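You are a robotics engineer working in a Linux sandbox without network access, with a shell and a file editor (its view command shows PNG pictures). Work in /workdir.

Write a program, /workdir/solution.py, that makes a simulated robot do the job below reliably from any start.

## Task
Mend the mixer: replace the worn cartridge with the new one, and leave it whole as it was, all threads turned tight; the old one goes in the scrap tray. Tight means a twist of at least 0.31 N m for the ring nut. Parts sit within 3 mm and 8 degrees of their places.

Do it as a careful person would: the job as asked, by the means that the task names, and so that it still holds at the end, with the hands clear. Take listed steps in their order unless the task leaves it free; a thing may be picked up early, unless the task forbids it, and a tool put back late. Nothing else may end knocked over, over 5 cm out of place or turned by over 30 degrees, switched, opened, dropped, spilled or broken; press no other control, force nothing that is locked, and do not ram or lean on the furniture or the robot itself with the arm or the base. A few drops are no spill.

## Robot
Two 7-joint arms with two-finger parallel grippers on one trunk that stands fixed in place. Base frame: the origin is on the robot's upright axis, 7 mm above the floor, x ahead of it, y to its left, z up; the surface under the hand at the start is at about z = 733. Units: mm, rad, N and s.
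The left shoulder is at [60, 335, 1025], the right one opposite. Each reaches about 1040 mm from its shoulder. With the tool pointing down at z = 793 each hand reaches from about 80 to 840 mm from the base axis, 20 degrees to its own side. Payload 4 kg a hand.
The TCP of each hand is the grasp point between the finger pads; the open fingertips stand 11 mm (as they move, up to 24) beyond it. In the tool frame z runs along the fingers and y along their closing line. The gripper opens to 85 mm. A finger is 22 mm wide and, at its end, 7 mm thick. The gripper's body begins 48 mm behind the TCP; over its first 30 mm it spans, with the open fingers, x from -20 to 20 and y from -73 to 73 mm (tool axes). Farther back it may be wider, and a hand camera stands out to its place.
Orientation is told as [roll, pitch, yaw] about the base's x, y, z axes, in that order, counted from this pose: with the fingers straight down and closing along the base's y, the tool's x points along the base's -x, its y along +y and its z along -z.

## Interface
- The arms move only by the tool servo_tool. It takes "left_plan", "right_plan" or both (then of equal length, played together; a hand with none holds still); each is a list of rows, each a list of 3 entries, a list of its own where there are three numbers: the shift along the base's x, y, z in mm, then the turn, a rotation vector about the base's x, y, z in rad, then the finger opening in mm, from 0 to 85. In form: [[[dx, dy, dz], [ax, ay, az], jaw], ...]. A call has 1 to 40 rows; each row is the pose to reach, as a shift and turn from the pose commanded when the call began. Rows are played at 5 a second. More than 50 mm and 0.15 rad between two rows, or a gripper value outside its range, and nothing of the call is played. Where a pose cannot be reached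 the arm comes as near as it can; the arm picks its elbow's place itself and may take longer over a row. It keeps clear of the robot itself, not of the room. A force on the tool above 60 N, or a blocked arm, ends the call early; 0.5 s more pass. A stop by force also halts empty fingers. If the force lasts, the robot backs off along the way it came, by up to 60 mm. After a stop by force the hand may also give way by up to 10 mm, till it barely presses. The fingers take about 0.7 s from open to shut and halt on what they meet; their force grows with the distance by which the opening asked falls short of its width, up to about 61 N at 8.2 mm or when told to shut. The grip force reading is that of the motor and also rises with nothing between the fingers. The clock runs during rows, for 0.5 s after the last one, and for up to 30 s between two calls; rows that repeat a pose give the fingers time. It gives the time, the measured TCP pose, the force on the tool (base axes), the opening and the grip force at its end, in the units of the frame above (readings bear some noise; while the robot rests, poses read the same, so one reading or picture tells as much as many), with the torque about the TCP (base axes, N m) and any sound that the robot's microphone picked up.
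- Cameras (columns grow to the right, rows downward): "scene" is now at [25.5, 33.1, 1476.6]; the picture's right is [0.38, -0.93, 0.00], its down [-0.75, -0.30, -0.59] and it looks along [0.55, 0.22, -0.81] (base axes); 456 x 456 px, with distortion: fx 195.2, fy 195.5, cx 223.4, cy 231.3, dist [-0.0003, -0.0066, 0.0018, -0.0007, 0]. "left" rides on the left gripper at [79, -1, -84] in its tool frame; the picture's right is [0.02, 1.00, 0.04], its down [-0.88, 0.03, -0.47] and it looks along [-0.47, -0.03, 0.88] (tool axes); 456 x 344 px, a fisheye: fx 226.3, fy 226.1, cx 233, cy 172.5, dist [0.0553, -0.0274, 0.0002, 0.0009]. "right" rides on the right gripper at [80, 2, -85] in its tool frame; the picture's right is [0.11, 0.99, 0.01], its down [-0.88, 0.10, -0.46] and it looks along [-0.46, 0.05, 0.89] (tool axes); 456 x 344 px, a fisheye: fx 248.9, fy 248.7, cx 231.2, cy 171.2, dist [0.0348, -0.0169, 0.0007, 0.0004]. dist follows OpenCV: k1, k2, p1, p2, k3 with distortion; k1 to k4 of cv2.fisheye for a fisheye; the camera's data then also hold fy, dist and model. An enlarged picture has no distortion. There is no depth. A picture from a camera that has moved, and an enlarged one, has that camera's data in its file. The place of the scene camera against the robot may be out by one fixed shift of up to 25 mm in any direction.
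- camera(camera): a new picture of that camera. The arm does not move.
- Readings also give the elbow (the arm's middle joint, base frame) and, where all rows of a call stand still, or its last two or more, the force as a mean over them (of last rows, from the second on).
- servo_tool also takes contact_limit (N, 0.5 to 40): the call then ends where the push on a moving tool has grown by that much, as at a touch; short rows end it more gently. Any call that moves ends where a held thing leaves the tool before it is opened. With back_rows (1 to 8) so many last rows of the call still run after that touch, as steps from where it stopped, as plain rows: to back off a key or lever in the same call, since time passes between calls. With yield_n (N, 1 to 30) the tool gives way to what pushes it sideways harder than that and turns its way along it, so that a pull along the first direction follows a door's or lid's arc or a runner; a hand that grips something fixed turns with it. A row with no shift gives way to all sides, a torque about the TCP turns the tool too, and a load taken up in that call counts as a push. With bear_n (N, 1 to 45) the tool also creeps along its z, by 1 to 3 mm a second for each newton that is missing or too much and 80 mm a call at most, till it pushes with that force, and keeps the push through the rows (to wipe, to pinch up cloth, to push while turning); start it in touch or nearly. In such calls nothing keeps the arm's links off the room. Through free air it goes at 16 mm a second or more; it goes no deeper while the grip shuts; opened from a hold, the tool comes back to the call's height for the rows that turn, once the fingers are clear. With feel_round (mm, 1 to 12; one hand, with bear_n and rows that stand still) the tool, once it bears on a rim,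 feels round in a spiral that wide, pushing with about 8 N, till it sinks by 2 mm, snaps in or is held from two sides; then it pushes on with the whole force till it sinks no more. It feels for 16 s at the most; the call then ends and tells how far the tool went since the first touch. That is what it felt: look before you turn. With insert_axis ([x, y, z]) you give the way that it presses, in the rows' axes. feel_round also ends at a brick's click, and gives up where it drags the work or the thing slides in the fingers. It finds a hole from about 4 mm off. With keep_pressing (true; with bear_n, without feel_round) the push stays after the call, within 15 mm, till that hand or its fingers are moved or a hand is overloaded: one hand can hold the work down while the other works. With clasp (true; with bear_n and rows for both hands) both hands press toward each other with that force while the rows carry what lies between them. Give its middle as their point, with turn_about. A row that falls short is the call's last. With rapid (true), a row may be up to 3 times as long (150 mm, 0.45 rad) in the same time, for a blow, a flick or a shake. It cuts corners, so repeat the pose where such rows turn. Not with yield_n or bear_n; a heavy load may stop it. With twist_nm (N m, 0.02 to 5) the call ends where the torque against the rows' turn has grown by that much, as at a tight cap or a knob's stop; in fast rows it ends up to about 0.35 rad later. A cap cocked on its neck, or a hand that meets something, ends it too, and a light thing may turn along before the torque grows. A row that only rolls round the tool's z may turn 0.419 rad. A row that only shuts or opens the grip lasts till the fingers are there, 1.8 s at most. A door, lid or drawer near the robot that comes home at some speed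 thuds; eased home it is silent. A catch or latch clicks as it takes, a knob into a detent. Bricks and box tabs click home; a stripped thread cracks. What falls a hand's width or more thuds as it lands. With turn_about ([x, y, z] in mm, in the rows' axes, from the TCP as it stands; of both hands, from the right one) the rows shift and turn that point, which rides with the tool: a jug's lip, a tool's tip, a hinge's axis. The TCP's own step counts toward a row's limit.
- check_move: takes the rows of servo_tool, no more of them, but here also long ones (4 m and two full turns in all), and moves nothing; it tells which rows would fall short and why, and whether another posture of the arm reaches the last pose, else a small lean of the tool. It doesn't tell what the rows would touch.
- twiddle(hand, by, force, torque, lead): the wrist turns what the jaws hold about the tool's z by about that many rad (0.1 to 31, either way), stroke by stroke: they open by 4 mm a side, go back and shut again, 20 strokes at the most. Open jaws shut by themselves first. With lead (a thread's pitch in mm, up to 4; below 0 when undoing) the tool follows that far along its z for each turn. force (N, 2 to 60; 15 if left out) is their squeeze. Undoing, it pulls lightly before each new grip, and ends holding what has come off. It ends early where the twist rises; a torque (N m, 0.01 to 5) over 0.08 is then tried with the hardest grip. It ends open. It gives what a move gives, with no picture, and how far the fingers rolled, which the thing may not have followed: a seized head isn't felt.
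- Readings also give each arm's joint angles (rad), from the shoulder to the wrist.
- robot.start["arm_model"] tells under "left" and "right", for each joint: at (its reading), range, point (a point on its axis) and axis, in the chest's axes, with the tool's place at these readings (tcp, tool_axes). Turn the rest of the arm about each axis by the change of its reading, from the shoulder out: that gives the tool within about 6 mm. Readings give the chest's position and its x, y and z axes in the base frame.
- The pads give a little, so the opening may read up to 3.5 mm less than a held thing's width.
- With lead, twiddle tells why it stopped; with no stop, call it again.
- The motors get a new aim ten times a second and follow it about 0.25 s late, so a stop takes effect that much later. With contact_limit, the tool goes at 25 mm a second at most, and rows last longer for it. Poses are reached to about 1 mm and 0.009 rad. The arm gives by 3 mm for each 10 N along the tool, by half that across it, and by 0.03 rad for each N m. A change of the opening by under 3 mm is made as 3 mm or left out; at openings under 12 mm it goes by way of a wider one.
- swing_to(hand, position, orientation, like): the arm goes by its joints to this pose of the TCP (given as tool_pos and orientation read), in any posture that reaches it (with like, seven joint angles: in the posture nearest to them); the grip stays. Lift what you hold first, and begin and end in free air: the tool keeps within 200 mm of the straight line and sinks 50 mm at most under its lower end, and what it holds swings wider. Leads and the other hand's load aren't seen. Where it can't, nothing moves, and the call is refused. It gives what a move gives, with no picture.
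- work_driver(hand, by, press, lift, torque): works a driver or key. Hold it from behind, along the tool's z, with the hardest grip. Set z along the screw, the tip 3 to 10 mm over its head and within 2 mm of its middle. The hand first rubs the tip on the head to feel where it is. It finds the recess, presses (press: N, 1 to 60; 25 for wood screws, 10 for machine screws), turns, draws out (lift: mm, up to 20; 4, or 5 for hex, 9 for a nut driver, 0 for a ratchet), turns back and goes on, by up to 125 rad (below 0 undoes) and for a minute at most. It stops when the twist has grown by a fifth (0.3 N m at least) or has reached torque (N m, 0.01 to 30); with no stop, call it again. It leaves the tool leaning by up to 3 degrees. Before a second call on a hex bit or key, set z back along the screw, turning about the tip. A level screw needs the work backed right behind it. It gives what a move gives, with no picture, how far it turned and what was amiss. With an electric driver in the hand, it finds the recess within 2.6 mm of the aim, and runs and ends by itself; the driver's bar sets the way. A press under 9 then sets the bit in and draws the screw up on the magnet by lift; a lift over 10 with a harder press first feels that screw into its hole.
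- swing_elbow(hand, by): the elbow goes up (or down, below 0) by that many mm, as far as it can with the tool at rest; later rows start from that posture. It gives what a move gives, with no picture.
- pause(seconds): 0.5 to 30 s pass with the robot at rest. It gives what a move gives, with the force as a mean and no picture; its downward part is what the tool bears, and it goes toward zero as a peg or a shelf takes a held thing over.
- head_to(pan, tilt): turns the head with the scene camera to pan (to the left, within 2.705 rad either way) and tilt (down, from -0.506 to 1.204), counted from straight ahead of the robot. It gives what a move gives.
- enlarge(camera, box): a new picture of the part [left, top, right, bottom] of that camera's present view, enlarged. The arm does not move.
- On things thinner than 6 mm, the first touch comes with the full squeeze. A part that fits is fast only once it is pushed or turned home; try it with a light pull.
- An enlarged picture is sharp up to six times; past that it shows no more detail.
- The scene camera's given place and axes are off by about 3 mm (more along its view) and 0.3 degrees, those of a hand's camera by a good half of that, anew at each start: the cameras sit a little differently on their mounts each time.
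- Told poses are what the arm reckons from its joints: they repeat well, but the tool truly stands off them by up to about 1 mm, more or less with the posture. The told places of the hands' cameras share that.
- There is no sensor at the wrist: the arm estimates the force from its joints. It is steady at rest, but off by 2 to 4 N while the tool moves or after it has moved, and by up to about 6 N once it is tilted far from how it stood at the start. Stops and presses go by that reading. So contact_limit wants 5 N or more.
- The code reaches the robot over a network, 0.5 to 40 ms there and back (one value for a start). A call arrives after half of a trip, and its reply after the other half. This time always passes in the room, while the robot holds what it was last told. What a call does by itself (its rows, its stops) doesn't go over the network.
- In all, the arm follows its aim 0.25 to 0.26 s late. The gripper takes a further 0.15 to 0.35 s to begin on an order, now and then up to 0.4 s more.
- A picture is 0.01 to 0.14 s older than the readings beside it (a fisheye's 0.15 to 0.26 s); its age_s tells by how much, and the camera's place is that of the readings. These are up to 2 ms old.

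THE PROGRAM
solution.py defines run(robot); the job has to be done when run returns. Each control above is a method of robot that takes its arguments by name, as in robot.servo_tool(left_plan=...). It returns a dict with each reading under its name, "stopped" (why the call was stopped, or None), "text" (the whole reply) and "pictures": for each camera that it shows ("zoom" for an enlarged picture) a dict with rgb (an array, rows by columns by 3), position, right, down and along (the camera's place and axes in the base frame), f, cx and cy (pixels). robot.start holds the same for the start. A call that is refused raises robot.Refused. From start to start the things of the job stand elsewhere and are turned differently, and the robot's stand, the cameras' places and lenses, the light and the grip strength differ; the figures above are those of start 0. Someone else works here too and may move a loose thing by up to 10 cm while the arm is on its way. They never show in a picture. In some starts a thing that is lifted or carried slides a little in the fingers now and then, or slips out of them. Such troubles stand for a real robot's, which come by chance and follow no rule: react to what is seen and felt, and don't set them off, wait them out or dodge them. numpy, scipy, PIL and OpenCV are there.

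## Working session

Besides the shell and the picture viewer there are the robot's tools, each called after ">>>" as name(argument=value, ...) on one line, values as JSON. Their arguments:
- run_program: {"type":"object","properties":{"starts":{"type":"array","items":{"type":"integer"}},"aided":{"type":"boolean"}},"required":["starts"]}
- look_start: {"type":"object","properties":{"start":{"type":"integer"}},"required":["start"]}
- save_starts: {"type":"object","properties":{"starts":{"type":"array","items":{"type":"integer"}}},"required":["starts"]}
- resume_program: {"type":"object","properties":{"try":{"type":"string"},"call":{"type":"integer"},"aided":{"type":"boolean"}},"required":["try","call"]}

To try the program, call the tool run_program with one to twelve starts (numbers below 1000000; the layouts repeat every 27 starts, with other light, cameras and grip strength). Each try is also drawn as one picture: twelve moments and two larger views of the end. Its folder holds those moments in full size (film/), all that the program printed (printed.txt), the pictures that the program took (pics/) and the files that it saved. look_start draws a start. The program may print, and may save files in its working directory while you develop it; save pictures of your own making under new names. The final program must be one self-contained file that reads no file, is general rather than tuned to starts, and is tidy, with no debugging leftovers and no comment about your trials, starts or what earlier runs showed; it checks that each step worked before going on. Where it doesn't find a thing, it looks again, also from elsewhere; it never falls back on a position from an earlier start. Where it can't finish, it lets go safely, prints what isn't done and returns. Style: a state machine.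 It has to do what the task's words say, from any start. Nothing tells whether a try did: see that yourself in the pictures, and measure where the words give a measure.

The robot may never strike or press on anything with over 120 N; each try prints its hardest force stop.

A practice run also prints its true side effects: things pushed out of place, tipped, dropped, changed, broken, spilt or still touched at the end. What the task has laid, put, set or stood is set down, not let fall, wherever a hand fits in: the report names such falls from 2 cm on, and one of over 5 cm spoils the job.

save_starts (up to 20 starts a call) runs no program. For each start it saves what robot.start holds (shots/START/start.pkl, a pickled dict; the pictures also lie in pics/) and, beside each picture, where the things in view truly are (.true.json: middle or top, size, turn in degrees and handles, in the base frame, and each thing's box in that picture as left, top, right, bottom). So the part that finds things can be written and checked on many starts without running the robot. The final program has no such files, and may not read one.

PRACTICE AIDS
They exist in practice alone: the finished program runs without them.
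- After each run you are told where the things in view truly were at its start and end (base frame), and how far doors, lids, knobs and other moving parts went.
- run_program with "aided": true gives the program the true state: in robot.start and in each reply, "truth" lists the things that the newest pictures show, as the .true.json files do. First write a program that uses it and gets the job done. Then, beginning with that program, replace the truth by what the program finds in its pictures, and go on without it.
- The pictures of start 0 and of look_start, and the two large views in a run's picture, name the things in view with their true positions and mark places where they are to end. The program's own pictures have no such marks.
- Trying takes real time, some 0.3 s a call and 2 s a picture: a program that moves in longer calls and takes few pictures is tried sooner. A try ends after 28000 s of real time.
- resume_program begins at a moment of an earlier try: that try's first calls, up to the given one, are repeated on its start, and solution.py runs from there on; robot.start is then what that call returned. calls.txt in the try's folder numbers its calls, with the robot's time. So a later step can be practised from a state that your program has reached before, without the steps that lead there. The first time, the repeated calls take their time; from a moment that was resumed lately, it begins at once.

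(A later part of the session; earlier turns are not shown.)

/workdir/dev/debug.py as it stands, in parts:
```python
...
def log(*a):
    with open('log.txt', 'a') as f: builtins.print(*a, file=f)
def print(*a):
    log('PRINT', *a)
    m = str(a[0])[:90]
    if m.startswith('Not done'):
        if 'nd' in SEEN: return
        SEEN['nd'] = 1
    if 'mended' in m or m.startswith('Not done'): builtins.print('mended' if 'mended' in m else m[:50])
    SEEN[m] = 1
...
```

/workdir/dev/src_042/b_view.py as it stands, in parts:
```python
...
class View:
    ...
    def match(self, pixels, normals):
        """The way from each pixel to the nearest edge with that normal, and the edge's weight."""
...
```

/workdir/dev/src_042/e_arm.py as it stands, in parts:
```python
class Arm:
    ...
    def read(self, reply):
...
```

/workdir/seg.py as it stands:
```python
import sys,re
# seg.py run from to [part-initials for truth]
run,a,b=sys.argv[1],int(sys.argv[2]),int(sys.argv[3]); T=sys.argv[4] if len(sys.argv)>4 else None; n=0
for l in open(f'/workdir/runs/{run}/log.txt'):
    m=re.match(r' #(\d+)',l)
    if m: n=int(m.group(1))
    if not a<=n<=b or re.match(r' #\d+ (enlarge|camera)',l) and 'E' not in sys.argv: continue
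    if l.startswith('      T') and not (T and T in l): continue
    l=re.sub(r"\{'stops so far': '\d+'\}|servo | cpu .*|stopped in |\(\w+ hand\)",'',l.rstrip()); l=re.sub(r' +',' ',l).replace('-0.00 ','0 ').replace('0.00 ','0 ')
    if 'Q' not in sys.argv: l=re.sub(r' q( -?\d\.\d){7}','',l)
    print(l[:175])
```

```bash
cd /workdir && cat dev/src/e_arm.py
```

```text
class Arm:
    """One arm with its gripper and camera."""

    WRIST = 309.5                   # from the TCP back to the wrist
    UPPER_ARM, FOREARM = 421.0, 314.0
    REACH = 728.0                   # from the shoulder to the wrist
    WEIGHTS = 19.7, 17.5, 12.4      # of the arm, as if at its elbow, wrist and TCP
    LARGE, SMALL = 36000.0, 8500.0  # torque of the motors at the shoulder and wrist, in N mm
    SPIN = 2.45                     # of the hand, either way from where its camera faces outward
    TOUCH = 6.0

    def __init__(self, robot, side):
        self.robot, self.side = robot, side
        self.outward = 1 if side == "left" else -1
        self.shoulder = np.array([60.0, 330.0 * self.outward, 1025.0])
        self.jaw = 85.0
        self.idle_twists = deque(maxlen=12)
        self.heard = ""
        self.read(robot.start)
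        self.aim = self.pose
        self.lens = View(robot.start["pictures"][side])
        self.mount = inv(self.pose) @ self.lens.pose
        self.correction = np.eye(4)
        self.table_colours = []     # in the enlarged pictures, which have a cast of their own
        self.resting = False
        self.refused = []           # goals that the arm turned out not to reach

    def read(self, reply):
        axes = Rotation.from_euler("xyz", reply[f"{self.side}_orientation"]).as_matrix()
        self.pose = frame(axes, reply[f"{self.side}_tool_pos"]) @ turn(y=math.pi)
        self.joints = reply[f"{self.side}_joint angles"]
        self.elbow = reply[f"{self.side}_elbow"]
        self.gap = min(reply[f"{self.side}_finger_gap"], 85.0)
        self.force = reply[f"{self.side}_wrist_force"]
        self.heard += str(reply.get("heard", ""))
        twist = reply[f"{self.side}_torque"][2]
        if self.jaw > 0:
            self.idle_twists.append(twist)
        self.twist = twist - np.mean(self.idle_twists)

    # where the hand can be

    def pose_at(self, joints):
        model = self.robot.start["arm_model"][self.side]
        pose = shift(*self.robot.start["chest position"])
        for point, axis, at, angle in zip(model["point"], model["axis"], model["at"], joints):
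            pose = pose @ shift(*point) @ turn(*np.multiply(axis, angle - at)) @ inv(shift(*point))
        return pose @ frame(np.transpose(model["tool_axes"]), model["tcp"])

    @property
    def elbow_inward(self):
        return self.joints[2]

    @property
    def contorted(self):
        return (self.elbow_inward > 0.9 or abs(self.joints[4]) > 1.7 or self.joints[5] < 0.1
                or abs(self.spin(self.pose)) > self.SPIN + 0.1)

    def to_wrist(self, pose):
        return pose[:3, 3] - self.WRIST * pose[:3, 2] - self.shoulder

    def bearing(self, pose):
        x, y, _ = self.to_wrist(pose)
        return math.atan2(y, x)

    def spin(self, pose):
        return wrap(heading(pose) - self.bearing(pose) - math.pi)

    def reaches(self, pose):
        wrist = self.to_wrist(pose)
        return (norm(wrist) <= self.REACH and norm(wrist[:2]) > 280
                and abs(self.spin(pose)) <= self.SPIN
                and not any(close(pose, goal, 30, 0.2) for goal in self.refused))

    def strength(self, pose, side):
        """The hardest upward pull with the elbow to the left (1) or right (-1), and its height."""
        wrist, hand = self.to_wrist(pose), self.WRIST * pose[:3, 2]
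        along = (norm(wrist) + (self.UPPER_ARM**2 - self.FOREARM**2) / norm(wrist)) / 2
        left, swivel = unit(np.cross(UP, wrist)), np.linspace(0, 1.4 * side, 15)[:, None]
        out = np.sin(swivel) * left + np.cos(swivel) * np.cross(unit(wrist), left)
        elbows = along * unit(wrist) + math.sqrt(max(self.UPPER_ARM**2 - along**2, 0)) * out
        links = np.array(np.broadcast_arrays(elbows, wrist - elbows, hand))
        pulls = np.inf
        for torque, link, axes in (
                (self.LARGE, 0, np.cross(UP, elbows)), (self.LARGE, 0, elbows),
                (self.SMALL, 2, links[1]), (self.SMALL, 2, np.cross(links[1], hand))):
            levers = np.abs((links[link:].cumsum(0) * np.cross(UP, unit(axes))).sum(-1))
            pulls = np.minimum(pulls, (torque - self.WEIGHTS[link:] @ levers) / (levers[-1] + 1))
        return pulls.max(), self.shoulder[2] + elbows[pulls.argmax(), 2]

    def drawn_in(self, pose):
        """The pose, moved level toward the shoulder as far as the arm's length demands."""
        x, y, z = self.to_wrist(pose)
        share = min(math.sqrt(max(self.REACH**2 - z**2, 0)) / math.hypot(x, y) - 1, 0)
        return shift(x * share, y * share) @ pose

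    def route(self, goal, height):
        """Corners of the way up to that height, across, and down to the goal."""
        start, end = (self.drawn_in(shift(z=height - pose[2, 3]) @ pose)
                      for pose in (self.aim, goal))
        swing = self.spin(end) + self.bearing(end) - self.spin(start) - self.bearing(start)
        halfway = tool_pose((start[:3, 3] + end[:3, 3]) / 2, heading(start) + swing / 2)
        return [start] + [self.drawn_in(halfway)] * (abs(swing) > 2.6) + [end, goal]

    # moving

    def row(self, pose):
        return [(pose[:3, 3] - self.aim[:3, 3]).tolist(), turn_between(self.aim, pose).tolist(),
                float(self.jaw)]

    def servo(self, rows, goal, **options):
        """Plays the rows, which end at the goal. Returns why they stopped early, or None."""
        reply = self.robot.servo_tool(**{f"{self.side}_plan": rows}, **options)
        self.read(reply)
        stopped = reply["stopped"] or next((key for key in reply if "out of reach" in key), None)
        self.aim = self.pose if stopped else goal
        return stopped

    def slide(self, goal, step, **options):
        """Goes straight to the goal at an even pace, for moves in touch with something."""
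        distance, angle = apart(self.aim, goal)
        count = min(math.ceil(max(distance / step, angle / 0.1, 1)), 40)
        rows = [self.row(between(self.aim, goal, (k + 1) / count)) for k in range(count)]
        return self.servo(rows, goal, **options)

    def move(self, goal):
        """Goes straight to the goal through free air, easing in and out."""
        distance, angle = apart(self.aim, goal)
        count = min(math.ceil(max(distance / 26, math.sqrt(distance) / 2, angle / 0.095, 1)), 39)
        shares = np.minimum(np.arange(1, count + 2) / count, 1)
        rows = [self.row(between(self.aim, goal, s * s * (3 - 2 * s))) for s in shares]
        stopped = self.servo(rows, goal)
        distance, angle = apart(self.pose, goal)
        # The commanded pose is not told; it is the mean about which the measured ones scatter.
        self.aim = between(self.aim, self.pose, 0.5 if distance < 1.5 else 1)
        if stopped or distance > 8 or angle > 0.08:
            raise Setback(stopped or "the hand fell short of its goal")

    def can_follow(self, corners):
        rows = [self.row(between(a, b, share)) for a, b in zip([self.aim, *corners], corners)
                for share in np.linspace(0.2, 1, 5)]
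        for before, row in zip(rows, rows[1:]):
            if norm(np.subtract(row[1], before[1])) > math.pi:      # past half a turn
                row[1] = (row[1] - math.tau * unit(np.array(row[1]))).tolist()
        return "fall short" not in self.robot.check_move(**{f"{self.side}_plan": rows})["text"]

    def revolve(self, centre, angle, rise=0.0, step=0.14, rest=0, **options):
        """Turns the hand about the vertical through the centre."""
        count = math.ceil(abs(angle) / step)
        shares = np.minimum(np.arange(1, count + rest + 1) / count, 1).tolist()
        rows = [[[0, 0, rise * s], [0, 0, angle * s], float(self.jaw)] for s in shares]
        goal = shift(z=rise) @ turn_about(centre, angle) @ self.aim
        return self.servo(rows, goal, turn_about=(centre - self.aim[:3, 3]).tolist(), **options)

    def set_jaw(self, opening):
        self.jaw = min(opening, 85.0)
        self.servo([self.row(self.aim)] * 2, self.aim)

    def nudge(self, rise, attitude):
        """One step up or down under load, giving way sideways and keeping to this attitude."""
        x, y, _ = self.force
        axes = (turn(*0.7 * turn_between(self.pose, attitude)) @ self.aim)[:3, :3]
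        goal = frame(axes, self.aim[:3, 3] + (0.2 * x, 0.2 * y, rise))
        return self.servo([self.row(between(self.aim, goal, s)) for s in (0.5, 1, 1)], goal)

    def pull_up(self, start, rise):
        """Pulls ever harder, then twists to and fro while that helps. True if it rose that far."""
        height, stuck = start[2, 3] + rise, False
        while self.pose[2, 3] < height and not stuck:
            before = self.pose[2, 3]
            if self.aim[2, 3] < before + 23:
                stuck = self.nudge(3, start)
            else:
                rows = [[[0, 0, 0], [0, 0, angle], 0] for angle in (0.1, 0, -0.1, 0) * 4]
                stuck = self.servo(rows, self.aim) or self.pose[2, 3] < before + 1
        risen = self.pose[2, 3] >= height
        self.slide(frame(start[:3, :3], self.pose[:3, 3]), 8)
        return risen

    def pull_hard(self, start, rise):
        """Pulls up with the elbow where the least falls on the motors."""
        side = np.cross(self.to_wrist(start), self.elbow - self.shoulder)[2]
        swing = self.strength(start, np.sign(side))[1] - self.elbow[2]
        self.swing_elbow(swing)
        risen = self.pull_up(start, rise)
        self.swing_elbow(-swing)
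        return risen

    def swing_elbow(self, by):
        if abs(by) > 10:
            with suppress(self.robot.Refused):
                self.read(self.robot.swing_elbow(hand=self.side, by=float(by)))

    def bear_down(self, attitude, force, floor):
        """Pushes down step by step up to that force, that height or a snap."""
        for _ in range(30):
            lack = force - self.force[2]
            home = lack < 0 or self.pose[2, 3] < floor or "snap" in self.heard
            if home or self.nudge(-min(5, 1 + 0.6 * lack), attitude):
                break
        self.slide(frame(attitude[:3, :3], self.pose[:3, 3]), 8)

    def swing(self, joints):
        goal = self.pose_at(joints) @ turn(y=math.pi)
        angles = Rotation.from_matrix(goal[:3, :3]).as_euler("xyz")
        self.read(self.robot.swing_to(hand=self.side, position=goal[:3, 3].tolist(),
                                      orientation=angles.tolist(), like=joints.tolist()))
        self.aim = self.pose

    def rest(self):
        """Swings to the arm's own side with the elbow up, in as few stages as it can."""
        posture = [-0.5, 0.3, 0, 1.38, 0, 1.46, math.copysign(1.7, self.joints[6])]
        for stages in (1, 3, 7):
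            with suppress(self.robot.Refused):
                for joints in np.linspace(self.joints, posture, stages + 1)[1:]:
                    self.swing(joints)
                self.resting = True
                return
        raise Setback(f"the {self.side} arm finds no way to its side")

    # looking

    def screens(self):
        return [Body(gripper_shape(round(self.gap)), self.pose)]

    def view(self):
        picture = self.robot.camera(camera=self.side)["pictures"][self.side]
        return View(picture, self.correction, self.screens())

    def zoom(self, point, radius):
        camera = self.pose @ self.mount @ self.correction
        half = int(np.clip(self.lens.focal[0] * radius / norm(point - camera[:3, 3]), 38, 170))
        x, y = np.clip(self.lens.project(point, camera), half, self.lens.size - half).astype(int)
        reply = self.robot.enlarge(
            camera=self.side, box=[int(x - half), int(y - half), int(x + half), int(y + half)])
        view = View(reply["pictures"]["zoom"], self.correction, self.screens())
        self.table_colours.append(view.table)
        view.table = np.median(self.table_colours, 0)
        return view

    def calibrate(self):
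        """Corrects the camera's given place by where it sees the open finger pads."""
        views = [self.zoom(apply(self.pose, (3, y, -6)), 27) for y in (-44, 44)]
        for view in views:
            view.screens = []
        self.table_colours.clear()
        camera = views[0].pose
        fit = Fit(views, [Body(pad_shape(85), self.pose)], frame(self.pose[:3, :3], camera[:3, 3]),
                  [3, 3, 3, 0.003, 0.003, 0.003], moves(around(6, 1), around(5, 1), around(7, 1)))
        if fit.support > 0.5:
            self.correction = self.correction @ inv(camera) @ inv(fit.motion) @ camera
```

```bash
cd /workdir; python seg.py 043_start42 263 328 "T ring nut" | cut -c1-165
```

```text
 #263 l t439.8 14x[-0.2 0.0 -54.2|0 0 -0.00|0] {'contact_limit': 6.0} -> 614.1 118.2 861.6 | 0.003 -0.005 1.641 F -1.1 0.2 2.2 Tz -0.09 gap 45.9 STOP row 13 : the fo
 T ring nut [614.0, 118.0, 845.0] 27.0 0 [839.0, 852.0]
== screw ring nut call 263 t 439.8
 #264 l t440.6 1x[0.0 0.0 -2.0|0 0 0.00|0] -> 614.1 118.3 861.6 | 0.002 0.002 1.641 F -2.0 0.7 5.7 Tz -0.17 gap 45.9
 #265 l t442.6 5x[0.0 0.0 -2.0|0 0 -0.60|0] {'twist_nm': 0.36} -> 613.8 118.4 861.5 | 0.002 0.002 1.046 F -5.0 0.9 6.9 Tz 0.03 gap 45.9
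 T ring nut [614.0, 118.0, 845.0] -7.0 0 [838.0, 852.0]
 #266 l t443.3 1x[0.0 0.0 3.9|0 0 0.00|0] -> 613.8 118.4 861.5 | 0.002 0.004 1.046 F -4.1 0.0 2.2 Tz 0.04 gap 45.9
 #267 l t444.6 2x[0.0 0.0 0.0|0 0 0.00|59] -> 614.3 117.8 861.4 | 0.002 0.004 1.035 F -1.3 0.0 1.1 Tz -0.08 gap 58.5
 #268 l t447.1 9x[0.0 0.0 0.0|0 0 2.60|59] -> 614.0 117.6 862.4 | 0.000 0.000 -2.637 F -1.8 1.1 0.7 Tz -0.08 gap 58.5
 #269 l t448.9 2x[0.0 0.0 0.0|0 0 0.00|0] -> 613.7 118.6 862.0 | -0.004 -0.002 -2.639 F -3.3 1.4 0.0 Tz -0.04 gap 46.2
 #270 l t453.3 19x[0.0 0.0 -2.0|0 0 -2.60|0] {'twist_nm': 0.36} -> 613.8 118.8 861.3 | -0.004 -0.003 1.038 F -3.4 2.3 5.4 Tz 0.11 gap 46.2
 T ring nut [614.0, 118.0, 845.0] -157.0 0 [838.0, 851.0]
 #271 l t454.0 1x[0.0 0.0 1.4|0 0 0.00|0] -> 613.8 118.8 861.3 | -0.004 -0.003 1.038 F -2.4 2.2 2.2 Tz 0.1 gap 46.2
 T ring nut [614.0, 118.0, 845.0] -156.0 0 [838.0, 851.0]
 #272 l t455.4 2x[0.0 0.0 0.0|0 0 0.00|59] -> 613.9 117.8 861.4 | -0.002 -0.003 1.038 F -1.9 0.6 1.4 Tz -0.21 gap 58.8
 T ring nut [614.0, 118.0, 845.0] -157.0 0 [838.0, 851.0]
 #273 l t458.3 9x[0.0 0.0 0.0|0 0 2.60|59] -> 613.8 118.1 861.6 | 0.002 0.002 -2.639 F -1.0 1.4 0.2 Tz -0.11 gap 58.8
 #274 l t460.4 2x[0.0 0.0 0.0|0 0 0.00|0] -> 613.2 118.4 861.7 | -0.001 -0.002 -2.639 F -4.2 2.3 1.2 Tz -0.08 gap 46.2
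 #275 l t464.8 19x[0.0 0.0 -2.0|0 0 -2.60|0] {'twist_nm': 0.36} -> 613.4 118.4 861.2 | -0.005 0.002 1.033 F -1.2 1.0 6.6 Tz 0.0 gap 45.9
 T ring nut [614.0, 118.0, 844.0] 58.0 0 [837.0, 851.0]
 #276 l t465.5 1x[0.0 0.0 1.4|0 0 0.00|0] -> 613.4 118.4 861.2 | -0.005 0.002 1.033 F -0.6 0.9 5.0 Tz 0.03 gap 45.9
 #277 l t466.8 2x[0.0 0.0 0.0|0 0 0.00|59] -> 614.0 118.1 860.6 | -0.005 0.002 1.042 F -0.4 0.1 1.1 Tz -0.22 gap 58.5
 #278 l t469.9 9x[0.0 0.0 0.0|0 0 2.60|59] -> 613.7 117.1 860.5 | 0.000 0.002 -2.643 F -0.8 -1.3 0.9 Tz -0.15 gap 58.5
 #279 l t471.9 2x[0.0 0.0 0.0|0 0 0.00|0] -> 613.1 118.6 860.5 | -0.004 0.000 -2.639 F -4.7 2.7 0.9 Tz -0.09 gap 46.2
 #280 l t476.3 19x[0.0 0.0 -2.0|0 0 -2.60|0] {'twist_nm': 0.36} -> 614.0 119.1 859.8 | -0.004 -0.007 1.040 F 0.2 2.8 2.1 Tz -0.04 gap 46.2
 T ring nut [614.0, 118.0, 843.0] -91.0 0 [837.0, 850.0]
 #281 l t477.1 1x[0.0 0.0 1.4|0 0 0.00|0] -> 614.0 119.1 859.8 | -0.004 -0.005 1.040 F 0.5 2.9 0.7 Tz -0.03 gap 46.2
 #282 l t478.4 2x[0.0 0.0 0.0|0 0 0.00|59] -> 613.6 118.1 860.0 | 0.004 0.000 1.040 F -0.8 0.4 2.6 Tz 0.07 gap 58.8
 T ring nut [614.0, 118.0, 843.0] -92.0 0 [837.0, 850.0]
 #283 l t481.4 9x[0.0 0.0 0.0|0 0 2.60|59] -> 613.7 117.4 860.0 | 0.000 0.002 -2.641 F -0.8 -0.5 1.0 Tz 0.0 gap 58.8
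 #284 l t483.2 2x[0.0 0.0 0.0|0 0 0.00|0] -> 613.0 118.3 860.0 | -0.003 0.002 -2.644 F -0.6 2.5 1.3 Tz -0.03 gap 46.2
 #285 l t487.6 19x[0.0 0.0 -2.0|0 0 -2.60|0] {'twist_nm': 0.36} -> 614.1 119.5 859.4 | -0.004 -0.002 1.037 F 0.8 4.1 3.7 Tz -0.06 gap 46.2
 T ring nut [614.0, 118.0, 843.0] 119.0 0 [836.0, 850.0]
 #286 l t488.3 1x[0.0 0.0 1.4|0 0 0.00|0] -> 614.1 119.5 859.4 | -0.004 -0.002 1.037 F 1.6 3.8 1.0 Tz -0.08 gap 46.2
 #287 l t489.6 2x[0.0 0.0 0.0|0 0 0.00|59] -> 613.2 118.3 859.6 | -0.004 -0.002 1.037 F -0.9 1.7 0.3 Tz 0.05 gap 58.8
 #288 l t492.7 9x[0.0 0.0 0.0|0 0 2.60|59] -> 613.3 118.1 859.3 | 0.000 0.002 -2.643 F -1.8 0.6 0.4 Tz 0.03 gap 58.8
 #289 l t494.5 2x[0.0 0.0 0.0|0 0 0.00|0] -> 613.3 118.5 859.4 | -0.003 0.002 -2.639 F -2.0 1.9 2.6 Tz -0.01 gap 45.9
 #290 l t498.9 19x[0.0 0.0 -2.0|0 0 -2.60|0] {'twist_nm': 0.36} -> 613.9 119.3 858.9 | -0.001 -0.003 1.040 F -0.5 2.8 3.0 Tz -0.04 gap 45.9
 T ring nut [614.0, 118.0, 842.0] -30.0 0 [835.0, 849.0]
 #291 l t499.6 1x[0.0 0.0 1.4|0 0 0.00|0] -> 613.9 119.3 858.9 | -0.003 -0.003 1.040 F 1.9 2.7 0.3 Tz -0.09 gap 45.9
 #292 l t500.9 2x[0.0 0.0 0.0|0 0 0.00|59] -> 613.3 118.0 858.9 | -0.003 -0.003 1.040 F -0.6 1.2 0.7 Tz -0.14 gap 58.5
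 #293 l t503.9 9x[0.0 0.0 0.0|0 0 2.60|59] -> 613.2 117.6 858.4 | -0.002 0.002 -2.639 F -0.5 0.4 0.8 Tz 0.02 gap 58.5
 #294 l t506.0 2x[0.0 0.0 0.0|0 0 0.00|0] -> 613.0 118.2 858.4 | -0.003 0.002 -2.643 F -2.2 2.9 1.4 Tz 0.24 gap 46.2
 #295 l t510.3 19x[0.0 0.0 -2.0|0 0 -2.60|0] {'twist_nm': 0.36} -> 614.0 119.5 857.8 | -0.006 -0.006 1.042 F 1.4 3.0 0.3 Tz -0.07 gap 46.2
 T ring nut [614.0, 118.0, 842.0] -179.0 0 [835.0, 848.0]
 #296 l t511.1 1x[0.0 0.0 1.4|0 0 0.00|0] -> 614.0 119.5 857.8 | -0.006 -0.006 1.042 F 1.4 3.2 0.4 Tz -0.06 gap 46.2
 #297 l t512.4 2x[0.0 0.0 0.0|0 0 0.00|59] -> 612.9 118.0 858.3 | 0.002 0.000 1.042 F -1.2 1.3 0.8 Tz 0.03 gap 58.8
 T ring nut [614.0, 118.0, 842.0] -180.0 0 [835.0, 848.0]
 #298 l t515.4 9x[0.0 0.0 0.0|0 0 2.60|59] -> 612.8 117.7 857.9 | 0.000 0.002 -2.637 F -0.8 0.8 1.9 Tz -0.22 gap 58.8
 #299 l t517.3 2x[0.0 0.0 0.0|0 0 0.00|0] -> 612.5 118.1 857.9 | -0.001 -0.002 -2.642 F -3.7 2.3 1.0 Tz 0.02 gap 46.2
 T ring nut [614.0, 118.0, 842.0] -179.0 0 [835.0, 848.0]
 #300 l t521.6 19x[0.0 0.0 -2.0|0 0 -2.60|0] {'twist_nm': 0.36} -> 613.9 119.2 857.2 | -0.004 -0.005 1.042 F 2.1 2.4 3.7 Tz 0.18 gap 45.9
 T ring nut [614.0, 118.0, 841.0] 34.0 0 [834.0, 848.0]
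 #301 l t522.4 1x[0.0 0.0 2.0|0 0 0.00|0] -> 613.9 119.2 857.2 | -0.005 -0.005 1.040 F 2.9 2.1 1.9 Tz 0.17 gap 45.9
 #302 l t524.1 2x[0.0 0.0 0.0|0 0 0.00|59] -> 613.9 119.2 857.3 | -0.005 -0.005 1.038 F -0.6 1.2 2.6 Tz 0.16 gap 58.5
 #303 l t527.1 9x[0.0 0.0 0.0|0 0 2.60|59] -> 612.2 117.9 858.3 | 0.000 0.002 -2.641 F -1.4 1.1 1.2 Tz 0.07 gap 58.5
 #304 l t529.0 2x[0.0 0.0 0.0|0 0 0.00|0] -> 612.3 117.9 858.3 | 0.000 0.002 -2.641 F -1.8 1.2 1.1 Tz 0.09 gap 46.2
 #305 l t533.3 19x[0.0 0.0 -2.0|0 0 -2.60|0] {'twist_nm': 0.36} -> 614.3 120.0 857.4 | -0.004 -0.002 1.039 F 0.2 3.7 1.4 Tz -0.15 gap 46.2
 T ring nut [614.0, 118.0, 840.0] -116.0 0 [834.0, 847.0]
 #306 l t534.1 1x[0.0 0.0 2.0|0 0 0.00|0] -> 614.3 120.0 857.4 | -0.004 0.000 1.039 F 0.9 3.3 -0.3 Tz -0.14 gap 46.2
 #307 l t535.4 2x[0.0 0.0 0.0|0 0 0.00|59] -> 612.5 117.7 858.4 | -0.005 0.000 1.039 F -1.7 1.6 0.9 Tz -0.19 gap 58.8
 #308 l t538.4 9x[0.0 0.0 0.0|0 0 2.60|59] -> 612.3 117.7 858.2 | -0.003 0.002 -2.639 F -1.5 0.3 0.7 Tz -0.16 gap 58.8
 #309 l t540.3 2x[0.0 0.0 0.0|0 0 0.00|0] -> 612.0 118.0 858.2 | -0.005 0.002 -2.646 F -1.6 1.6 0.6 Tz -0.15 gap 46.2
 #310 l t543.3 19x[0.0 0.0 -2.0|0 0 -2.60|0] {'twist_nm': 0.36} -> 613.0 119.2 857.6 | -0.007 0.005 2.414 F 0.5 0.5 1.5 Tz -0.42 gap 46.2 STOP row 10 : the torque gr
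 T ring nut [614.0, 118.0, 840.0] -177.0 0 [833.0, 847.0]
 #311 l t544.4 3x[0.0 0.0 0.0|0 0 -0.04|0] -> 613.0 119.3 857.6 | -0.007 0.005 2.398 F -0.9 0.4 0.7 Tz 0.19 gap 46.2
 T ring nut [614.0, 118.0, 840.0] -178.0 0 [833.0, 847.0]
 #312 l t545.5 3x[0.0 0.0 0.0|0 0 -0.04|0] -> 612.9 119.4 857.5 | -0.007 0.006 2.367 F -0.3 0.3 1.7 Tz 0.47 gap 46.2
 #313 l t546.6 3x[0.0 0.0 0.0|0 0 -0.04|0] -> 612.9 119.5 857.5 | -0.007 0.005 2.328 F -1.4 0.7 1.0 Tz 0.21 gap 46.2
 T ring nut [614.0, 118.0, 840.0] -179.0 0 [833.0, 847.0]
 #314 l t547.8 3x[0.0 0.0 0.0|0 0 -0.04|0] -> 612.9 119.5 857.5 | -0.005 0.005 2.294 F 1.0 1.0 1.2 Tz 0.32 gap 46.2
 #315 l t548.9 3x[0.0 0.0 0.0|0 0 -0.04|0] -> 612.9 119.6 857.4 | -0.005 0.005 2.259 F 0.1 1.4 1.2 Tz 0.09 gap 46.2
 T ring nut [614.0, 118.0, 840.0] -180.0 0 [833.0, 847.0]
 #316 l t550.0 3x[0.0 0.0 0.0|0 0 -0.04|0] -> 612.8 119.7 857.4 | -0.005 0.005 2.222 F -2.0 0.1 2.0 Tz 0.14 gap 46.2
 #317 l t551.1 3x[0.0 0.0 0.0|0 0 -0.04|0] -> 612.8 119.7 857.4 | -0.007 0.005 2.191 F -1.5 0.7 1.8 Tz 0.21 gap 46.9
 #318 l t552.2 3x[0.0 0.0 0.0|0 0 -0.04|0] -> 612.9 119.6 857.3 | -0.007 0.007 2.150 F -1.3 0.8 0.1 Tz 0.15 gap 46.9
 #319 l t553.3 3x[0.0 0.0 0.0|0 0 -0.04|0] -> 612.8 119.7 857.3 | -0.009 0.005 2.117 F -0.9 0.4 -0.3 Tz 0.19 gap 46.2
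 #320 l t554.5 3x[0.0 0.0 0.0|0 0 -0.04|0] -> 612.8 119.8 857.3 | -0.009 0.005 2.082 F 0.6 0.6 1.0 Tz 0.0 gap 46.2
 #321 l t555.6 3x[0.0 0.0 0.0|0 0 -0.04|0] -> 612.9 119.8 857.3 | -0.010 0.005 2.042 F -1.3 1.6 -0.4 Tz 0.13 gap 46.2
 #322 l t556.7 3x[0.0 0.0 0.0|0 0 -0.04|0] -> 612.7 120.3 857.4 | -0.009 0.005 2.011 F -2.9 1.4 1.7 Tz 0.08 gap 45.9
 T ring nut [614.0, 118.0, 840.0] 180.0 0 [833.0, 847.0]
 #323 l t557.8 3x[0.0 0.0 0.0|0 0 -0.04|0] -> 613.3 119.7 857.5 | -0.007 0.004 1.979 F -1.3 0.9 0.0 Tz 0.09 gap 45.9
 #324 l t558.9 3x[0.0 0.0 0.0|0 0 -0.04|0] -> 613.3 119.8 857.4 | -0.007 0.004 1.949 F -1.1 0.6 1.2 Tz 0.25 gap 45.9
 T ring nut [614.0, 118.0, 840.0] 179.0 0 [833.0, 847.0]
PRINT The ring nut has taken a twist of 0.37 N m.
== let_go ring nut call 324 t 558.9
 #325 l t560.3 2x[0.0 0.0 0.0|0 0 0.00|63] -> 613.3 119.8 857.5 | -0.007 0.003 1.932 F -0.5 0.9 1.3 Tz -0.14 gap 63.6
 #326 l t562.0 6x[0.0 0.0 53.0|0 0 0.00|63] -> 613.5 120.0 910.6 | -0.007 0.005 1.932 F -1.9 0.9 -0.4 Tz 0.08 gap 63.6
 fit see_mixer sup 0.60 d [-1.14 -0.28 -0.65] deg [-0.16 -0.06 0.03] at [613.57 119.07 733.3 ] yaw -86.0
 likelier see_mounted 0.60 0.62
PRINT The ring nut is on the mixer.
== choose dome cover call 327 t 562.0
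== pick_up dome cover call 327 t 562.0
 #328 l t565.2 9x[0.0 0.0 198.3|0 0 0.00|69] -> 613.2 120.3 1108.7 | -0.007 0.003 1.932 F -0.8 1.3 1.1 Tz -0.29 gap 69.7
```

```bash
cd /workdir; cat > tights.py <<'E'
import sys,re,glob,numpy as np
for run in sys.argv[1:]:
  for d in sorted(glob.glob(f'/workdir/runs/{run}*')):
    try: L=open(d+'/log.txt').read().split('\n')
    except Exception: continue
    on=False; out=[]; yaw=None; y0=None
    for l in L:
        if l.startswith('== '): on=l.startswith('== screw')
        if not on: continue
        m=re.match(r' +T ring nut \[(.*?)\] (\S+)',l)
        if m:
            yaw=float(m.group(2))
            if out: out[-1][1]=yaw
        m=re.search(r'Tz (\S+) gap (\S+)',l)
        if m and (('twist_nm' in l and 'STOP' in l) or re.search(r'-0\.0[34]\|',l)): out.append([float(m.group(1)),yaw,'S' if 'STOP' in l else ''])
    if out:
        y=out[-1][1]
        print(d.split('/')[-1].replace('start',''),' '.join(f'{s}{t:.2f}/{(a-y+180)%360-180:.0f}' for t,a,s in out[-15:] if a is not None))
E
python tights.py 041 043; grep -h "twist of" runs/0[34]*/log.txt runs/042*/printed.txt | awk '{print $(NF-2)}' | sort -n | head -12 | tr '\n' ' '; grep -h "twist of" runs/0[34]*/log.txt runs/042*/printed.txt | wc -l; cat dev/debug.py | head -100
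```

```text
041_189 S-0.36/5 0.38/5 0.55/3 0.55/2 0.66/0
041_190 S-0.53/7 0.50/6 0.65/4 0.73/2 0.53/1 0.70/0
041_191 S-0.46/12 0.21/12 0.18/11 0.16/10 0.02/10 -0.01/10 0.16/9 0.26/8 0.22/6 0.40/5 0.39/3 0.58/2 0.65/0
041_192 S-0.05/8 0.45/7 0.08/6 0.54/4 0.23/3 0.61/2 0.88/0
041_193 S-0.01/13 -0.19/11 0.18/10 0.28/8 0.36/6 0.48/5 0.46/3 0.55/2 0.63/0
041_194 S0.12/6 -0.27/5 0.69/4 0.82/2 0.21/1 0.74/0
041_195 S-0.40/8 0.40/7 0.75/5 -0.01/4 0.90/2 0.28/1 0.94/0
041_196 S-0.36/5 0.30/5 0.38/3 0.53/2 0.50/2 0.40/1 0.46/1 0.39/1 0.72/1 0.73/0
041_197 S-0.18/11 0.41/10 0.46/9 0.45/7 0.58/6 0.70/4 0.55/3 0.45/1 0.68/0
041_198 S-0.22/3 0.43/3 0.78/1 0.64/0
041_199 S-0.29/7 0.36/7 0.49/6 0.31/6 0.60/5 0.57/4 0.56/3 0.69/2 0.80/0
041_200 0.56/5 0.63/4 0.44/3 0.54/1 0.83/0 0.78/0
043_14 S-0.31/6 0.52/6 0.57/4 0.63/2 0.78/1 0.75/0
043_21 S-0.32/9 0.20/8 0.33/7 0.34/5 0.47/4 0.37/3 0.56/3 0.46/1 0.68/0
043_25 S0.00/13 0.36/12 0.13/11 0.13/9 S-0.32/8 0.61/7 0.64/6 0.73/4 -0.15/3 0.60/1 1.03/0
043_41 S0.32/73 0.19/72 0.26/69 0.12/107 S-0.10/3 0.62/3 0.71/1 0.99/0
043_42 S-0.42/4 0.19/3 0.47/3 0.21/2 0.32/2 0.09/1 0.14/1 0.21/1 0.15/1 0.19/1 0.00/1 0.13/1 0.08/1 0.09/1 0.25/0
043_43 S-0.28/94 -0.11/92 -0.17/90 -0.21/165 S-0.56/6 0.14/6 0.60/4 0.05/3 0.33/2 0.64/0
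043_44 S-0.35/7 0.32/6 0.33/5 0.66/4 0.48/4 0.18/4 0.44/3 0.44/3 0.44/3 0.51/1 0.64/0
043_45 S-0.23/3 0.65/3 0.81/1 0.78/0
043_46 S0.17/13 -0.13/12 0.11/10 -0.11/8 S-0.53/7 0.35/7 0.57/5 0.44/4 -0.41/3 -0.25/1 0.81/0
043_47 S-0.22/6 0.01/5 0.09/4 0.69/3 0.36/2 0.59/1 0.95/0
043_49 S-0.18/9 0.03/8 0.23/6 0.29/4 0.56/3 0.57/2 0.65/0
043_50 S-0.45/6 0.53/6 0.17/4 0.81/3 0.85/1 0.93/0
0.37 0.60 0.60 0.60 0.61 0.61 0.61 0.61 0.61 0.61 0.61 0.61 70


# ======== development only ========
import builtins, pickle, time, traceback, sys
np.set_printoptions(precision=2, suppress=True, linewidth=200)
def log(*a):
    with open('log.txt', 'a') as f: builtins.print(*a, file=f)
def print(*a):
    log('PRINT', *a)
    m = str(a[0])[:90]
    if m.startswith('Not done'):
        if 'nd' in SEEN: return
        SEEN['nd'] = 1
    if 'mended' in m or m.startswith('Not done'): builtins.print('mended' if 'mended' in m else m[:50])
    SEEN[m] = 1
SEEN = {}
class Spy:
    def __init__(s, robot): s._r = robot; s.start = robot.start; s.Refused = robot.Refused; s.n = 0; s.t = 0
    def __getattr__(s, name):
        def call(**kw):
            s.n += 1
            r = getattr(s._r, name)(**kw)
            side = kw.get('hand') or ('left' if 'left_plan' in kw else 'right')
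            if name in ('servo_tool', 'swing_to', 'swing_elbow', 'pause'):
                s.t = r['time_s']
                plan = kw.get(side + '_plan')
                opts = {k: v for k, v in kw.items() if k in ('contact_limit', 'twist_nm', 'bear_n', 'feel_round')}
                extra = {k: str(v)[:90] for k, v in r.items() if not k.startswith(('left_', 'right_', 'chest', 'head', 'stopped')) and 'joints allow' not in k and k not in ('text', 'pictures', 'truth', 'time_s')}
                f = lambda v, n=1: ' '.join(f'{x:.{n}f}' for x in v)
                log(f' #{s.n} {name[:5]} {side[0]} t{s.t}', f'{len(plan)}x[{f(plan[-1][0])}|{f(plan[-1][1], 2)}|{plan[-1][2]:.0f}]' if plan else '', opts or '', '->', f(r[side + '_tool_pos']), '|', f(r[side + '_orientation'], 3), 'F', f(r[side + '_wrist_force']), 'Tz', r[side + '_torque'][2], 'gap', r[side + '_finger_gap'], 'q', f(r[side + '_joint angles']), ('STOP ' + r['stopped'][:60]) if r['stopped'] else '', extra or '')
            elif name == 'check_move':
                if 'short' in r['text']: log(f' #{s.n} check', r['text'])
            else: log(f' #{s.n}', name)
            for x in r.get('truth') or []:
                if 'centre' in x:
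                    key = (x['centre'], x['yaw'], x['tilt'], x['foot_top_z'])
                    if SEEN.get(x['name']) != key: SEEN[x['name']] = key; log('      T', x['name'], *key)
            return r
        return call
VIEWS = []
_view = View.__init__
def _vinit(s, picture, *a, **k):
    _view(s, picture, *a, **k); s.n = SPY.n
View.__init__ = _vinit
_fit = Fit.__init__
def _finit(s, views, bodies, pivot, spread, search=None, catch=1.5, others=()):
    t = time.process_time(); _fit(s, views, bodies, pivot, spread, search, catch, others)
    if sys._getframe(1).f_code.co_name in ('attempt', '<genexpr>'): return
    who = sys._getframe(1).f_code.co_name; d = inv(pivot) @ s.motion @ pivot
    log(f'    fit {who} sup {s.support:.2f} d', d[:3, 3], 'deg', np.degrees(turn_between(np.eye(4), d)), 'at', (s.motion @ bodies[0].pose)[:3, 3], f'yaw {math.degrees(heading(s.motion @ bodies[0].pose)):.1f} cpu {time.process_time() - t:.1f}')
    v = views[-1]
    if not hasattr(v, 'im'): v.im = (255 * (v.rgb[..., ::-1] / 255) ** 0.7).astype(np.uint8).copy()
    for _, P, n, sc in Outline([v], [b.moved(s.motion) for b in bodies], np.eye(4), others).samples:
        uv = v.project(P); way, w = v.match(uv, n)
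        for p, d in zip(uv, norm(way)):
            cv2.circle(v.im, tuple(np.rint(p * 8).astype(int).tolist()), 8, (0, 255, 0) if d < max(1.5, 0.35 * sc) else (0, 0, 255), -1, cv2.LINE_AA, 3)
    v.k = getattr(v, 'k', 0) + 1
    cv2.putText(v.im, f'{v.n} {who} {s.support:.2f}', (3, 14 + 14 * v.k), 0, 0.45, (255, 0, 255), 1)
    cv2.imwrite(f'fit_{v.n:03d}.jpg', v.im)
Fit.__init__ = _finit
_stance = Bench.see_stance
def _see_stance(s, part, views, footing):
    r = _stance(s, part, views, footing); log(f'    stance {len(views)} sup {r:.2f} footing', footing.round(), 'centre', s.centre(part).round(), f'tilt {math.degrees(tilt(part.pose)):.0f}'); return r
Bench.see_stance = _see_stance
_likelier = likelier
def likelier(a, b):
    log(f'    likelier {sys._getframe(1).f_code.co_name} {a[0]:.2f} {b[0]:.2f}'); return _likelier(a, b)
_see_load = Repair.see_load
def _sl(s, view):
    r = _see_load(s, view); d = inv(s.first_grip) @ s.grip; log('    slid' if r else '    UNSEEN', d[:3, 3].round(1), np.degrees(turn_between(np.eye(4), d)).round()); return r
Repair.see_load = _sl
def _wrap(name):
    f = getattr(Repair, name)
    def g(s):
        log(f'== {name} {s.part.name if s.errands else ""} call {SPY.n} t {SPY.t} cpu {time.process_time():.0f} size {s.bench.size:.4f} level {s.bench.level:.1f}')
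        if name == 'measure':
            b = s.bench; pickle.dump((b.bare, b.back), open('chart.pkl', 'wb'))
            im = np.zeros(b.bare.shape + (3,), np.uint8); im[b.bare > 0] = 200; im[b.back < 0, 2] = 255
            im[np.min([x.distance(b.cells + (b.level + 2) * UP) for x in b.stack() + b.loose()], 0) < 2] = (0, 150, 0)
            cv2.imwrite('chart.png', im[::-1, ::-1][:, 60:-60])
        return f(s)
    setattr(Repair, name, g)
for _s in State:
    if _s is not State.END: _wrap(_s.name.lower())
def run(robot):
    global SPY
    SPY = Spy(robot); t = time.time()
    try: Repair(SPY).run()
    except Exception: log(traceback.format_exc()); builtins.print(traceback.format_exc()[-500:])
    log('real', time.time() - t, 'cpu', time.process_time())
```

```bash
cd /workdir && python seg.py 043_start42 99 106 "T ring nut" | cut -c1-150; python seg.py 043_start42 162 200 "T worn" | cut -c1-150; sed -n '308,312p' runs/043_start42/calls.txt | cut -c1-200
```

```text
 #99 l t146.9 10x[0.0 0.0 -46.6|0 0 0.00|63] {'contact_limit': 10} -> 614.2 117.6 856.9 | 0.003 0.002 1.641 F -0.7 0.3 2.6 Tz 0.03 gap 62.9
 #100 l t149.0 2x[0.0 0.0 0.0|0 0 0.00|0] -> 614.0 117.5 857.2 | 0.003 0.002 1.641 F -1.0 0.0 2.7 Tz 0.23 gap 45.6
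== unscrew ring nut call 100 t 149.0
 #101 l t152.6 15x[0.0 0.0 4.5|0 0 2.00|0] -> 614.9 119.2 857.8 | 0.000 0.002 -2.639 F -0.6 -0.6 -8.9 Tz 0.05 gap 45.6
 T ring nut [614.0, 118.0, 841.0] 29.0 0 [834.0, 847.0]
 #102 l t153.3 1x[0.0 0.0 -4.0|0 0 0.00|0] -> 614.9 119.2 857.8 | 0.000 0.002 -2.642 F -2.6 -0.3 0.6 Tz 0.06 gap 45.6
 T ring nut [614.0, 118.0, 841.0] 28.0 0 [834.0, 847.0]
 #103 l t154.6 2x[0.0 0.0 0.0|0 0 0.00|59] -> 615.1 118.4 858.0 | 0.000 0.002 -2.642 F -1.6 1.0 0.8 Tz -0.1 gap 58.5
 #104 l t157.4 9x[0.0 0.0 0.0|0 0 -2.60|59] -> 613.9 118.3 857.4 | 0.000 0.003 1.039 F 0.6 -0.1 0.0 Tz -0.12 gap 58.5
 #105 l t159.2 2x[0.0 0.0 0.0|0 0 0.00|0] -> 613.4 117.7 857.7 | 0.002 0.004 1.040 F -0.4 0.8 1.7 Tz -0.19 gap 46.2
 #106 l t163.6 19x[0.0 0.0 4.5|0 0 2.60|0] -> 615.2 119.5 858.4 | 0.002 0.000 -2.637 F -0.7 0.7 -7.9 Tz 0.0 gap 46.2
 T ring nut [614.0, 118.0, 841.0] 178.0 0 [834.0, 848.0]
 #162 l t275.4 2x[0.0 0.0 0.0|0 0 0.00|0] -> 613.8 118.7 869.4 | -0.003 -0.001 1.634 F -0.3 0.1 0.8 Tz -0.09 gap 23.1
 T worn cartridge [614.0, 117.0, 844.0] -87.0 1 [807.0, 881.0]
== lift worn cartridge call 162 t 275.4
 #163 l t277.9 10x[0.0 0.0 46.0|0 0 0.00|0] {'contact_limit': 6.0} -> 613.6 119.1 914.9 | -0.002 -0.001 1.632 F -0.3 -0.9 -0.8 Tz -0.14 gap 23.1
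 T worn cartridge [613.0, 118.0, 890.0] -87.0 1 [853.0, 926.0]
 #164 l t278.6 1x[0.0 0.0 0.0|0 0 0.00|0] -> 613.8 119.4 914.7 | -0.003 -0.001 1.634 F -0.5 -0.9 -0.7 Tz -0.14 gap 23.1
 T worn cartridge [614.0, 118.0, 889.0] -87.0 1 [853.0, 926.0]
 likelier see_held 0.61 0.58
 slid [-0. -1.3 0. ] [-1. -0. -0.]
== choose worn cartridge call 165 t 278.6
== park worn cartridge call 165 t 278.6
 #167 l t280.6 3x[0.0 0.0 12.0|0 0 0.00|0] -> 614.1 119.0 927.6 | -0.003 -0.001 1.634 F -1.3 0.2 -1.0 Tz -0.02 gap 23.1
 T worn cartridge [614.0, 117.0, 902.0] -87.0 1 [865.0, 939.0]
 #168 l t283.3 11x[-233.6 -59.3 -0.2|0.02 0.01 0.53|0] -> 380.3 60.0 927.7 | 0.000 -0.012 2.157 F 0.8 1.5 0.1 Tz 0.11 gap 23.1
 T worn cartridge [380.0, 59.0, 902.0] -57.0 0 [866.0, 939.0]
 #169 l t285.2 7x[0.1 -0.2 -106.3|0 0 0.00|0] -> 380.1 59.7 820.7 | 0.002 -0.015 2.156 F -0.1 1.8 0.3 Tz 0.03 gap 23.1
 T worn cartridge [380.0, 59.0, 795.0] -57.0 0 [759.0, 832.0]
 likelier see_held 0.67 0.67
 slid [-0. -1. -0.1] [-1. -0. -0.]
 #171 l t286.9 3x[-0.0 -0.2 -13.7|0 0 -0.00|0] {'contact_limit': 10} -> 380.4 59.6 807.1 | 0.000 -0.015 2.156 F 0.3 0.7 1.8 Tz 0.02 gap 23.1
 T worn cartridge [380.0, 59.0, 781.0] -57.0 0 [745.0, 818.0]
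 #172 l t288.5 5x[0.0 0.0 -17.2|0 0 0.00|0] {'contact_limit': 6.0} -> 380.4 58.1 796.1 | 0.002 -0.015 2.156 F -1.2 0.0 1.4 Tz 0.08 gap 23.1 STOP row 5
 T worn cartridge [380.0, 58.0, 771.0] -57.0 0 [734.0, 807.0]
 #173 l t289.8 2x[0.0 0.0 0.0|0 0 0.00|39] -> 380.5 59.1 796.1 | 0.002 -0.015 2.156 F -0.7 0.2 1.3 Tz -0.04 gap 38.8
 T worn cartridge [380.0, 59.0, 771.0] -57.0 0 [734.0, 807.0]
 #174 l t291.3 5x[0.5 -0.5 46.0|0 0 0.00|39] -> 381.1 59.2 842.6 | 0.002 -0.015 2.157 F 0.1 1.2 0.7 Tz -0.06 gap 38.8
 fit see_part sup 0.70 d [-0.07 0.85 0.8 ] deg [0. 0. 0.] at [379.97 59.48 734.65] yaw -56.6
 fit see_part sup 0.74 d [-0.04 0.03 -0.12] deg [0. 0. 0.27] at [379.93 59.51 734.53] yaw -56.5
== choose worn cartridge call 175 t 291.3
== pick_up worn cartridge call 175 t 291.3
 #176 l t298.1 12x[0.0 0.0 266.8|0 0 0.00|39] -> 380.5 58.7 1108.9 | 0.002 -0.015 2.156 F -1.0 0.2 -0.4 Tz 0.04 gap 38.8
 #177 swing l t302.8 -> 444.3 538.7 1082.9 | -0.002 -0.002 -0.942 F -0.5 -1.7 1.0 Tz -0.04 gap 38.8
 #179 r t308.5 25x[-64.2 597.7 0.0|0.01 0 -2.19|39] -> 380.7 59.6 1082.7 | -0.002 -0.002 2.159 F 0.0 0.6 -1.1 Tz -0.04 gap 39.1
 #180 r t311.2 11x[-0.4 -0.0 -240.4|0 0 -0.00|39] -> 380.0 59.6 842.5 | -0.002 -0.002 2.159 F 0.0 -0.2 0.2 Tz 0.14 gap 39.1
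 fit see_part sup 0.66 d [-1.04 0.34 -1.49] deg [0. 0. 0.] at [378.89 59.85 733.04] yaw -56.5
 fit see_part sup 0.70 d [-0.08 0.05 -0.21] deg [0. 0. 0.39] at [378.81 59.9 732.83] yaw -56.7
 #182 r t315.0 3x[-1.1 0.4 -5.0|0 0 -0.01|39] -> 379.4 59.2 837.6 | -0.002 -0.002 2.150 F 0.3 -0.8 -0.2 Tz 0.14 gap 39.1
 #183 r t316.4 4x[-0.3 0.4 -15.0|0 0 0.00|39] {'contact_limit': 10} -> 378.7 59.7 822.6 | 0.002 0.005 2.150 F -1.7 -0.2 1.2 Tz 0.09 gap 39.1
 fit see_part sup 0.66 d [ 0.15 -0.79 1.11] deg [0. 0. 0.] at [378.97 59.11 733.94] yaw -56.7
 fit see_part sup 0.70 d [0.01 0. 0. ] deg [ 0. 0. -0.2] at [378.97 59.11 733.94] yaw -57.1
 #185 r t320.0 3x[0.0 0.0 -5.0|0 0 0.00|39] -> 378.6 60.3 817.3 | 0.002 0.007 2.150 F -2.0 0.3 1.1 Tz 0.05 gap 39.1
 #186 r t321.5 5x[0.1 -0.2 -22.5|0 0 0.00|39] {'contact_limit': 10} -> 378.6 59.6 794.6 | -0.002 -0.002 2.150 F -1.2 0.6 0.5 Tz 0.0 gap 39.1
 fit see_part sup 0.65 d [-0.31 0.05 -1.33] deg [0. 0. 0.] at [378.66 59.15 732.61] yaw -57.1
 fit see_part sup 0.70 d [-0.03 0.01 -0.03] deg [ 0. 0. -0.08] at [378.63 59.17 732.59] yaw -56.8
 #188 r t325.6 2x[0.0 0.0 0.0|0 0 0.00|0] -> 378.5 59.9 795.1 | -0.002 -0.002 2.150 F -1.4 0.5 0.7 Tz 0.01 gap 23.1
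 T worn cartridge [380.0, 58.0, 771.0] -57.0 0 [734.0, 807.0]
== lift worn cartridge call 188 t 325.6
 #189 r t327.8 8x[0.0 -0.0 46.0|0 0 0.00|0] -> 378.9 60.2 841.6 | -0.002 -0.002 2.150 F -1.4 -0.4 -0.3 Tz 0.03 gap 23.1
 T worn cartridge [380.0, 59.0, 817.0] -57.0 0 [781.0, 854.0]
 likelier see_held 0.63 0.63
 slid [0.1 0.4 0.5] [-0. 0. -0.]
== choose worn cartridge call 190 t 327.8
== scrap worn cartridge call 190 t 327.8
 T worn cartridge [380.0, 58.0, 817.0] -57.0 0 [780.0, 853.0]
 #192 r t330.2 6x[0.0 0.0 84.2|0 0 0.00|0] -> 378.7 60.1 925.1 | 0.005 0.002 2.150 F -2.2 1.1 -1.0 Tz 0.05 gap 23.1
 T worn cartridge [380.0, 58.0, 901.0] -57.0 0 [864.0, 937.0]
 #193 r t333.5 14x[233.2 -207.9 0.1|0 0 -0.79|0] -> 611.6 -147.8 924.9 | -0.004 -0.004 1.370 F 0.3 -0.1 -0.1 Tz -0.06 gap 23.1
 T worn cartridge [612.0, -150.0, 901.0] -101.0 0 [864.0, 937.0]
 T worn cartridge [611.0, -150.0, 901.0] -101.0 0 [864.0, 937.0]
 #196 r t335.2 5x[-7.5 -55.5 0.0|0 0 0.00|0] -> 604.1 -203.6 925.6 | 0.000 0.007 1.370 F -2.3 -1.6 -0.7 Tz 0.03 gap 23.1
 T worn cartridge [604.0, -206.0, 901.0] -102.0 0 [864.0, 938.0]
 #197 r t337.1 7x[0.1 0.1 -100.5|0 0 -0.00|0] -> 604.2 -203.7 824.9 | 0.002 0.007 1.370 F 0.5 1.8 -1.0 Tz -0.06 gap 23.1
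 T worn cartridge [604.0, -206.0, 801.0] -101.0 1 [764.0, 837.0]
 likelier see_held 0.64 0.64
 slid [0.1 0.2 0.8] [-0. 0. -0.]
 #199 r t338.7 3x[0.2 0.1 -14.3|0 0 0.00|0] {'contact_limit': 10} -> 604.5 -203.2 810.6 | -0.003 -0.004 1.370 F -0.9 -0.5 -0.2 Tz 0.0 gap 23.1
 T worn cartridge [604.0, -205.0, 786.0] -101.0 0 [750.0, 823.0]
 #200 r t340.4 5x[0.0 0.0 -17.2|0 0 0.00|0] {'contact_limit': 6.0} -> 604.5 -203.3 799.2 | -0.003 -0.004 1.370 F -0.8 -0.4 -1.5 Tz -0.03 gap 23.1 STOP
 T worn cartridge [604.0, -205.0, 775.0] -101.0 0 [738.0, 811.0]
308 538.4 s servo_tool
309 540.3 s servo_tool
310 543.3 s servo_tool
311 544.4 s servo_tool
312 545.5 s servo_tool
```

```bash
cd /workdir && cat > dev/x_head.py <<'E'
import numpy as np, math
def run(robot):
    C = np.array([613.6, 118.6, 733.0]); S = dict(jaw=0.0, r=robot.start)
    def nut(r):
        return next(((x['yaw'], x['centre'][2]) for x in r.get('truth') or [] if x['name'] == 'ring nut' and 'centre' in x), None)
    def show(tag, r):
        S['r'] = r
        print(tag, f"yaw {math.degrees(r['left_orientation'][2]):.1f} Tz {r['left_torque'][2]:.2f} gap {r['left_finger_gap']} gf {r['left_grip_force']} nut", nut(r), 'STOP' if r['stopped'] else '')
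    def rev(a, step=0.14, rest=0, tag='', **o):
        n = math.ceil(abs(a) / step); sh = np.minimum(np.arange(1, n + rest + 1) / n, 1)
        r = robot.servo_tool(left_plan=[[[0, 0, 0], [0, 0, a * s], S['jaw']] for s in sh.tolist()], turn_about=(C - S['r']['left_tool_pos']).tolist(), **o)
        show(f'{tag} {a} {o or ""}', r); return r
    def jaw(j):
        S['jaw'] = float(j); show(f'jaw {j}', robot.servo_tool(left_plan=[[[0, 0, 0], [0, 0, 0], S['jaw']]] * 2))
    def pause(t): show('pause', robot.pause(seconds=t))
    show('start', robot.start)
E
cat dev/x_head.py > solution.py; cat >> solution.py <<'E'
    for _ in range(3): pause(1)
    for _ in range(13): rev(-0.035, rest=2)
    jaw(58); pause(1); pause(1); jaw(0)
    for _ in range(13): rev(-0.035, rest=2)
E
```

```text
(no output)
```

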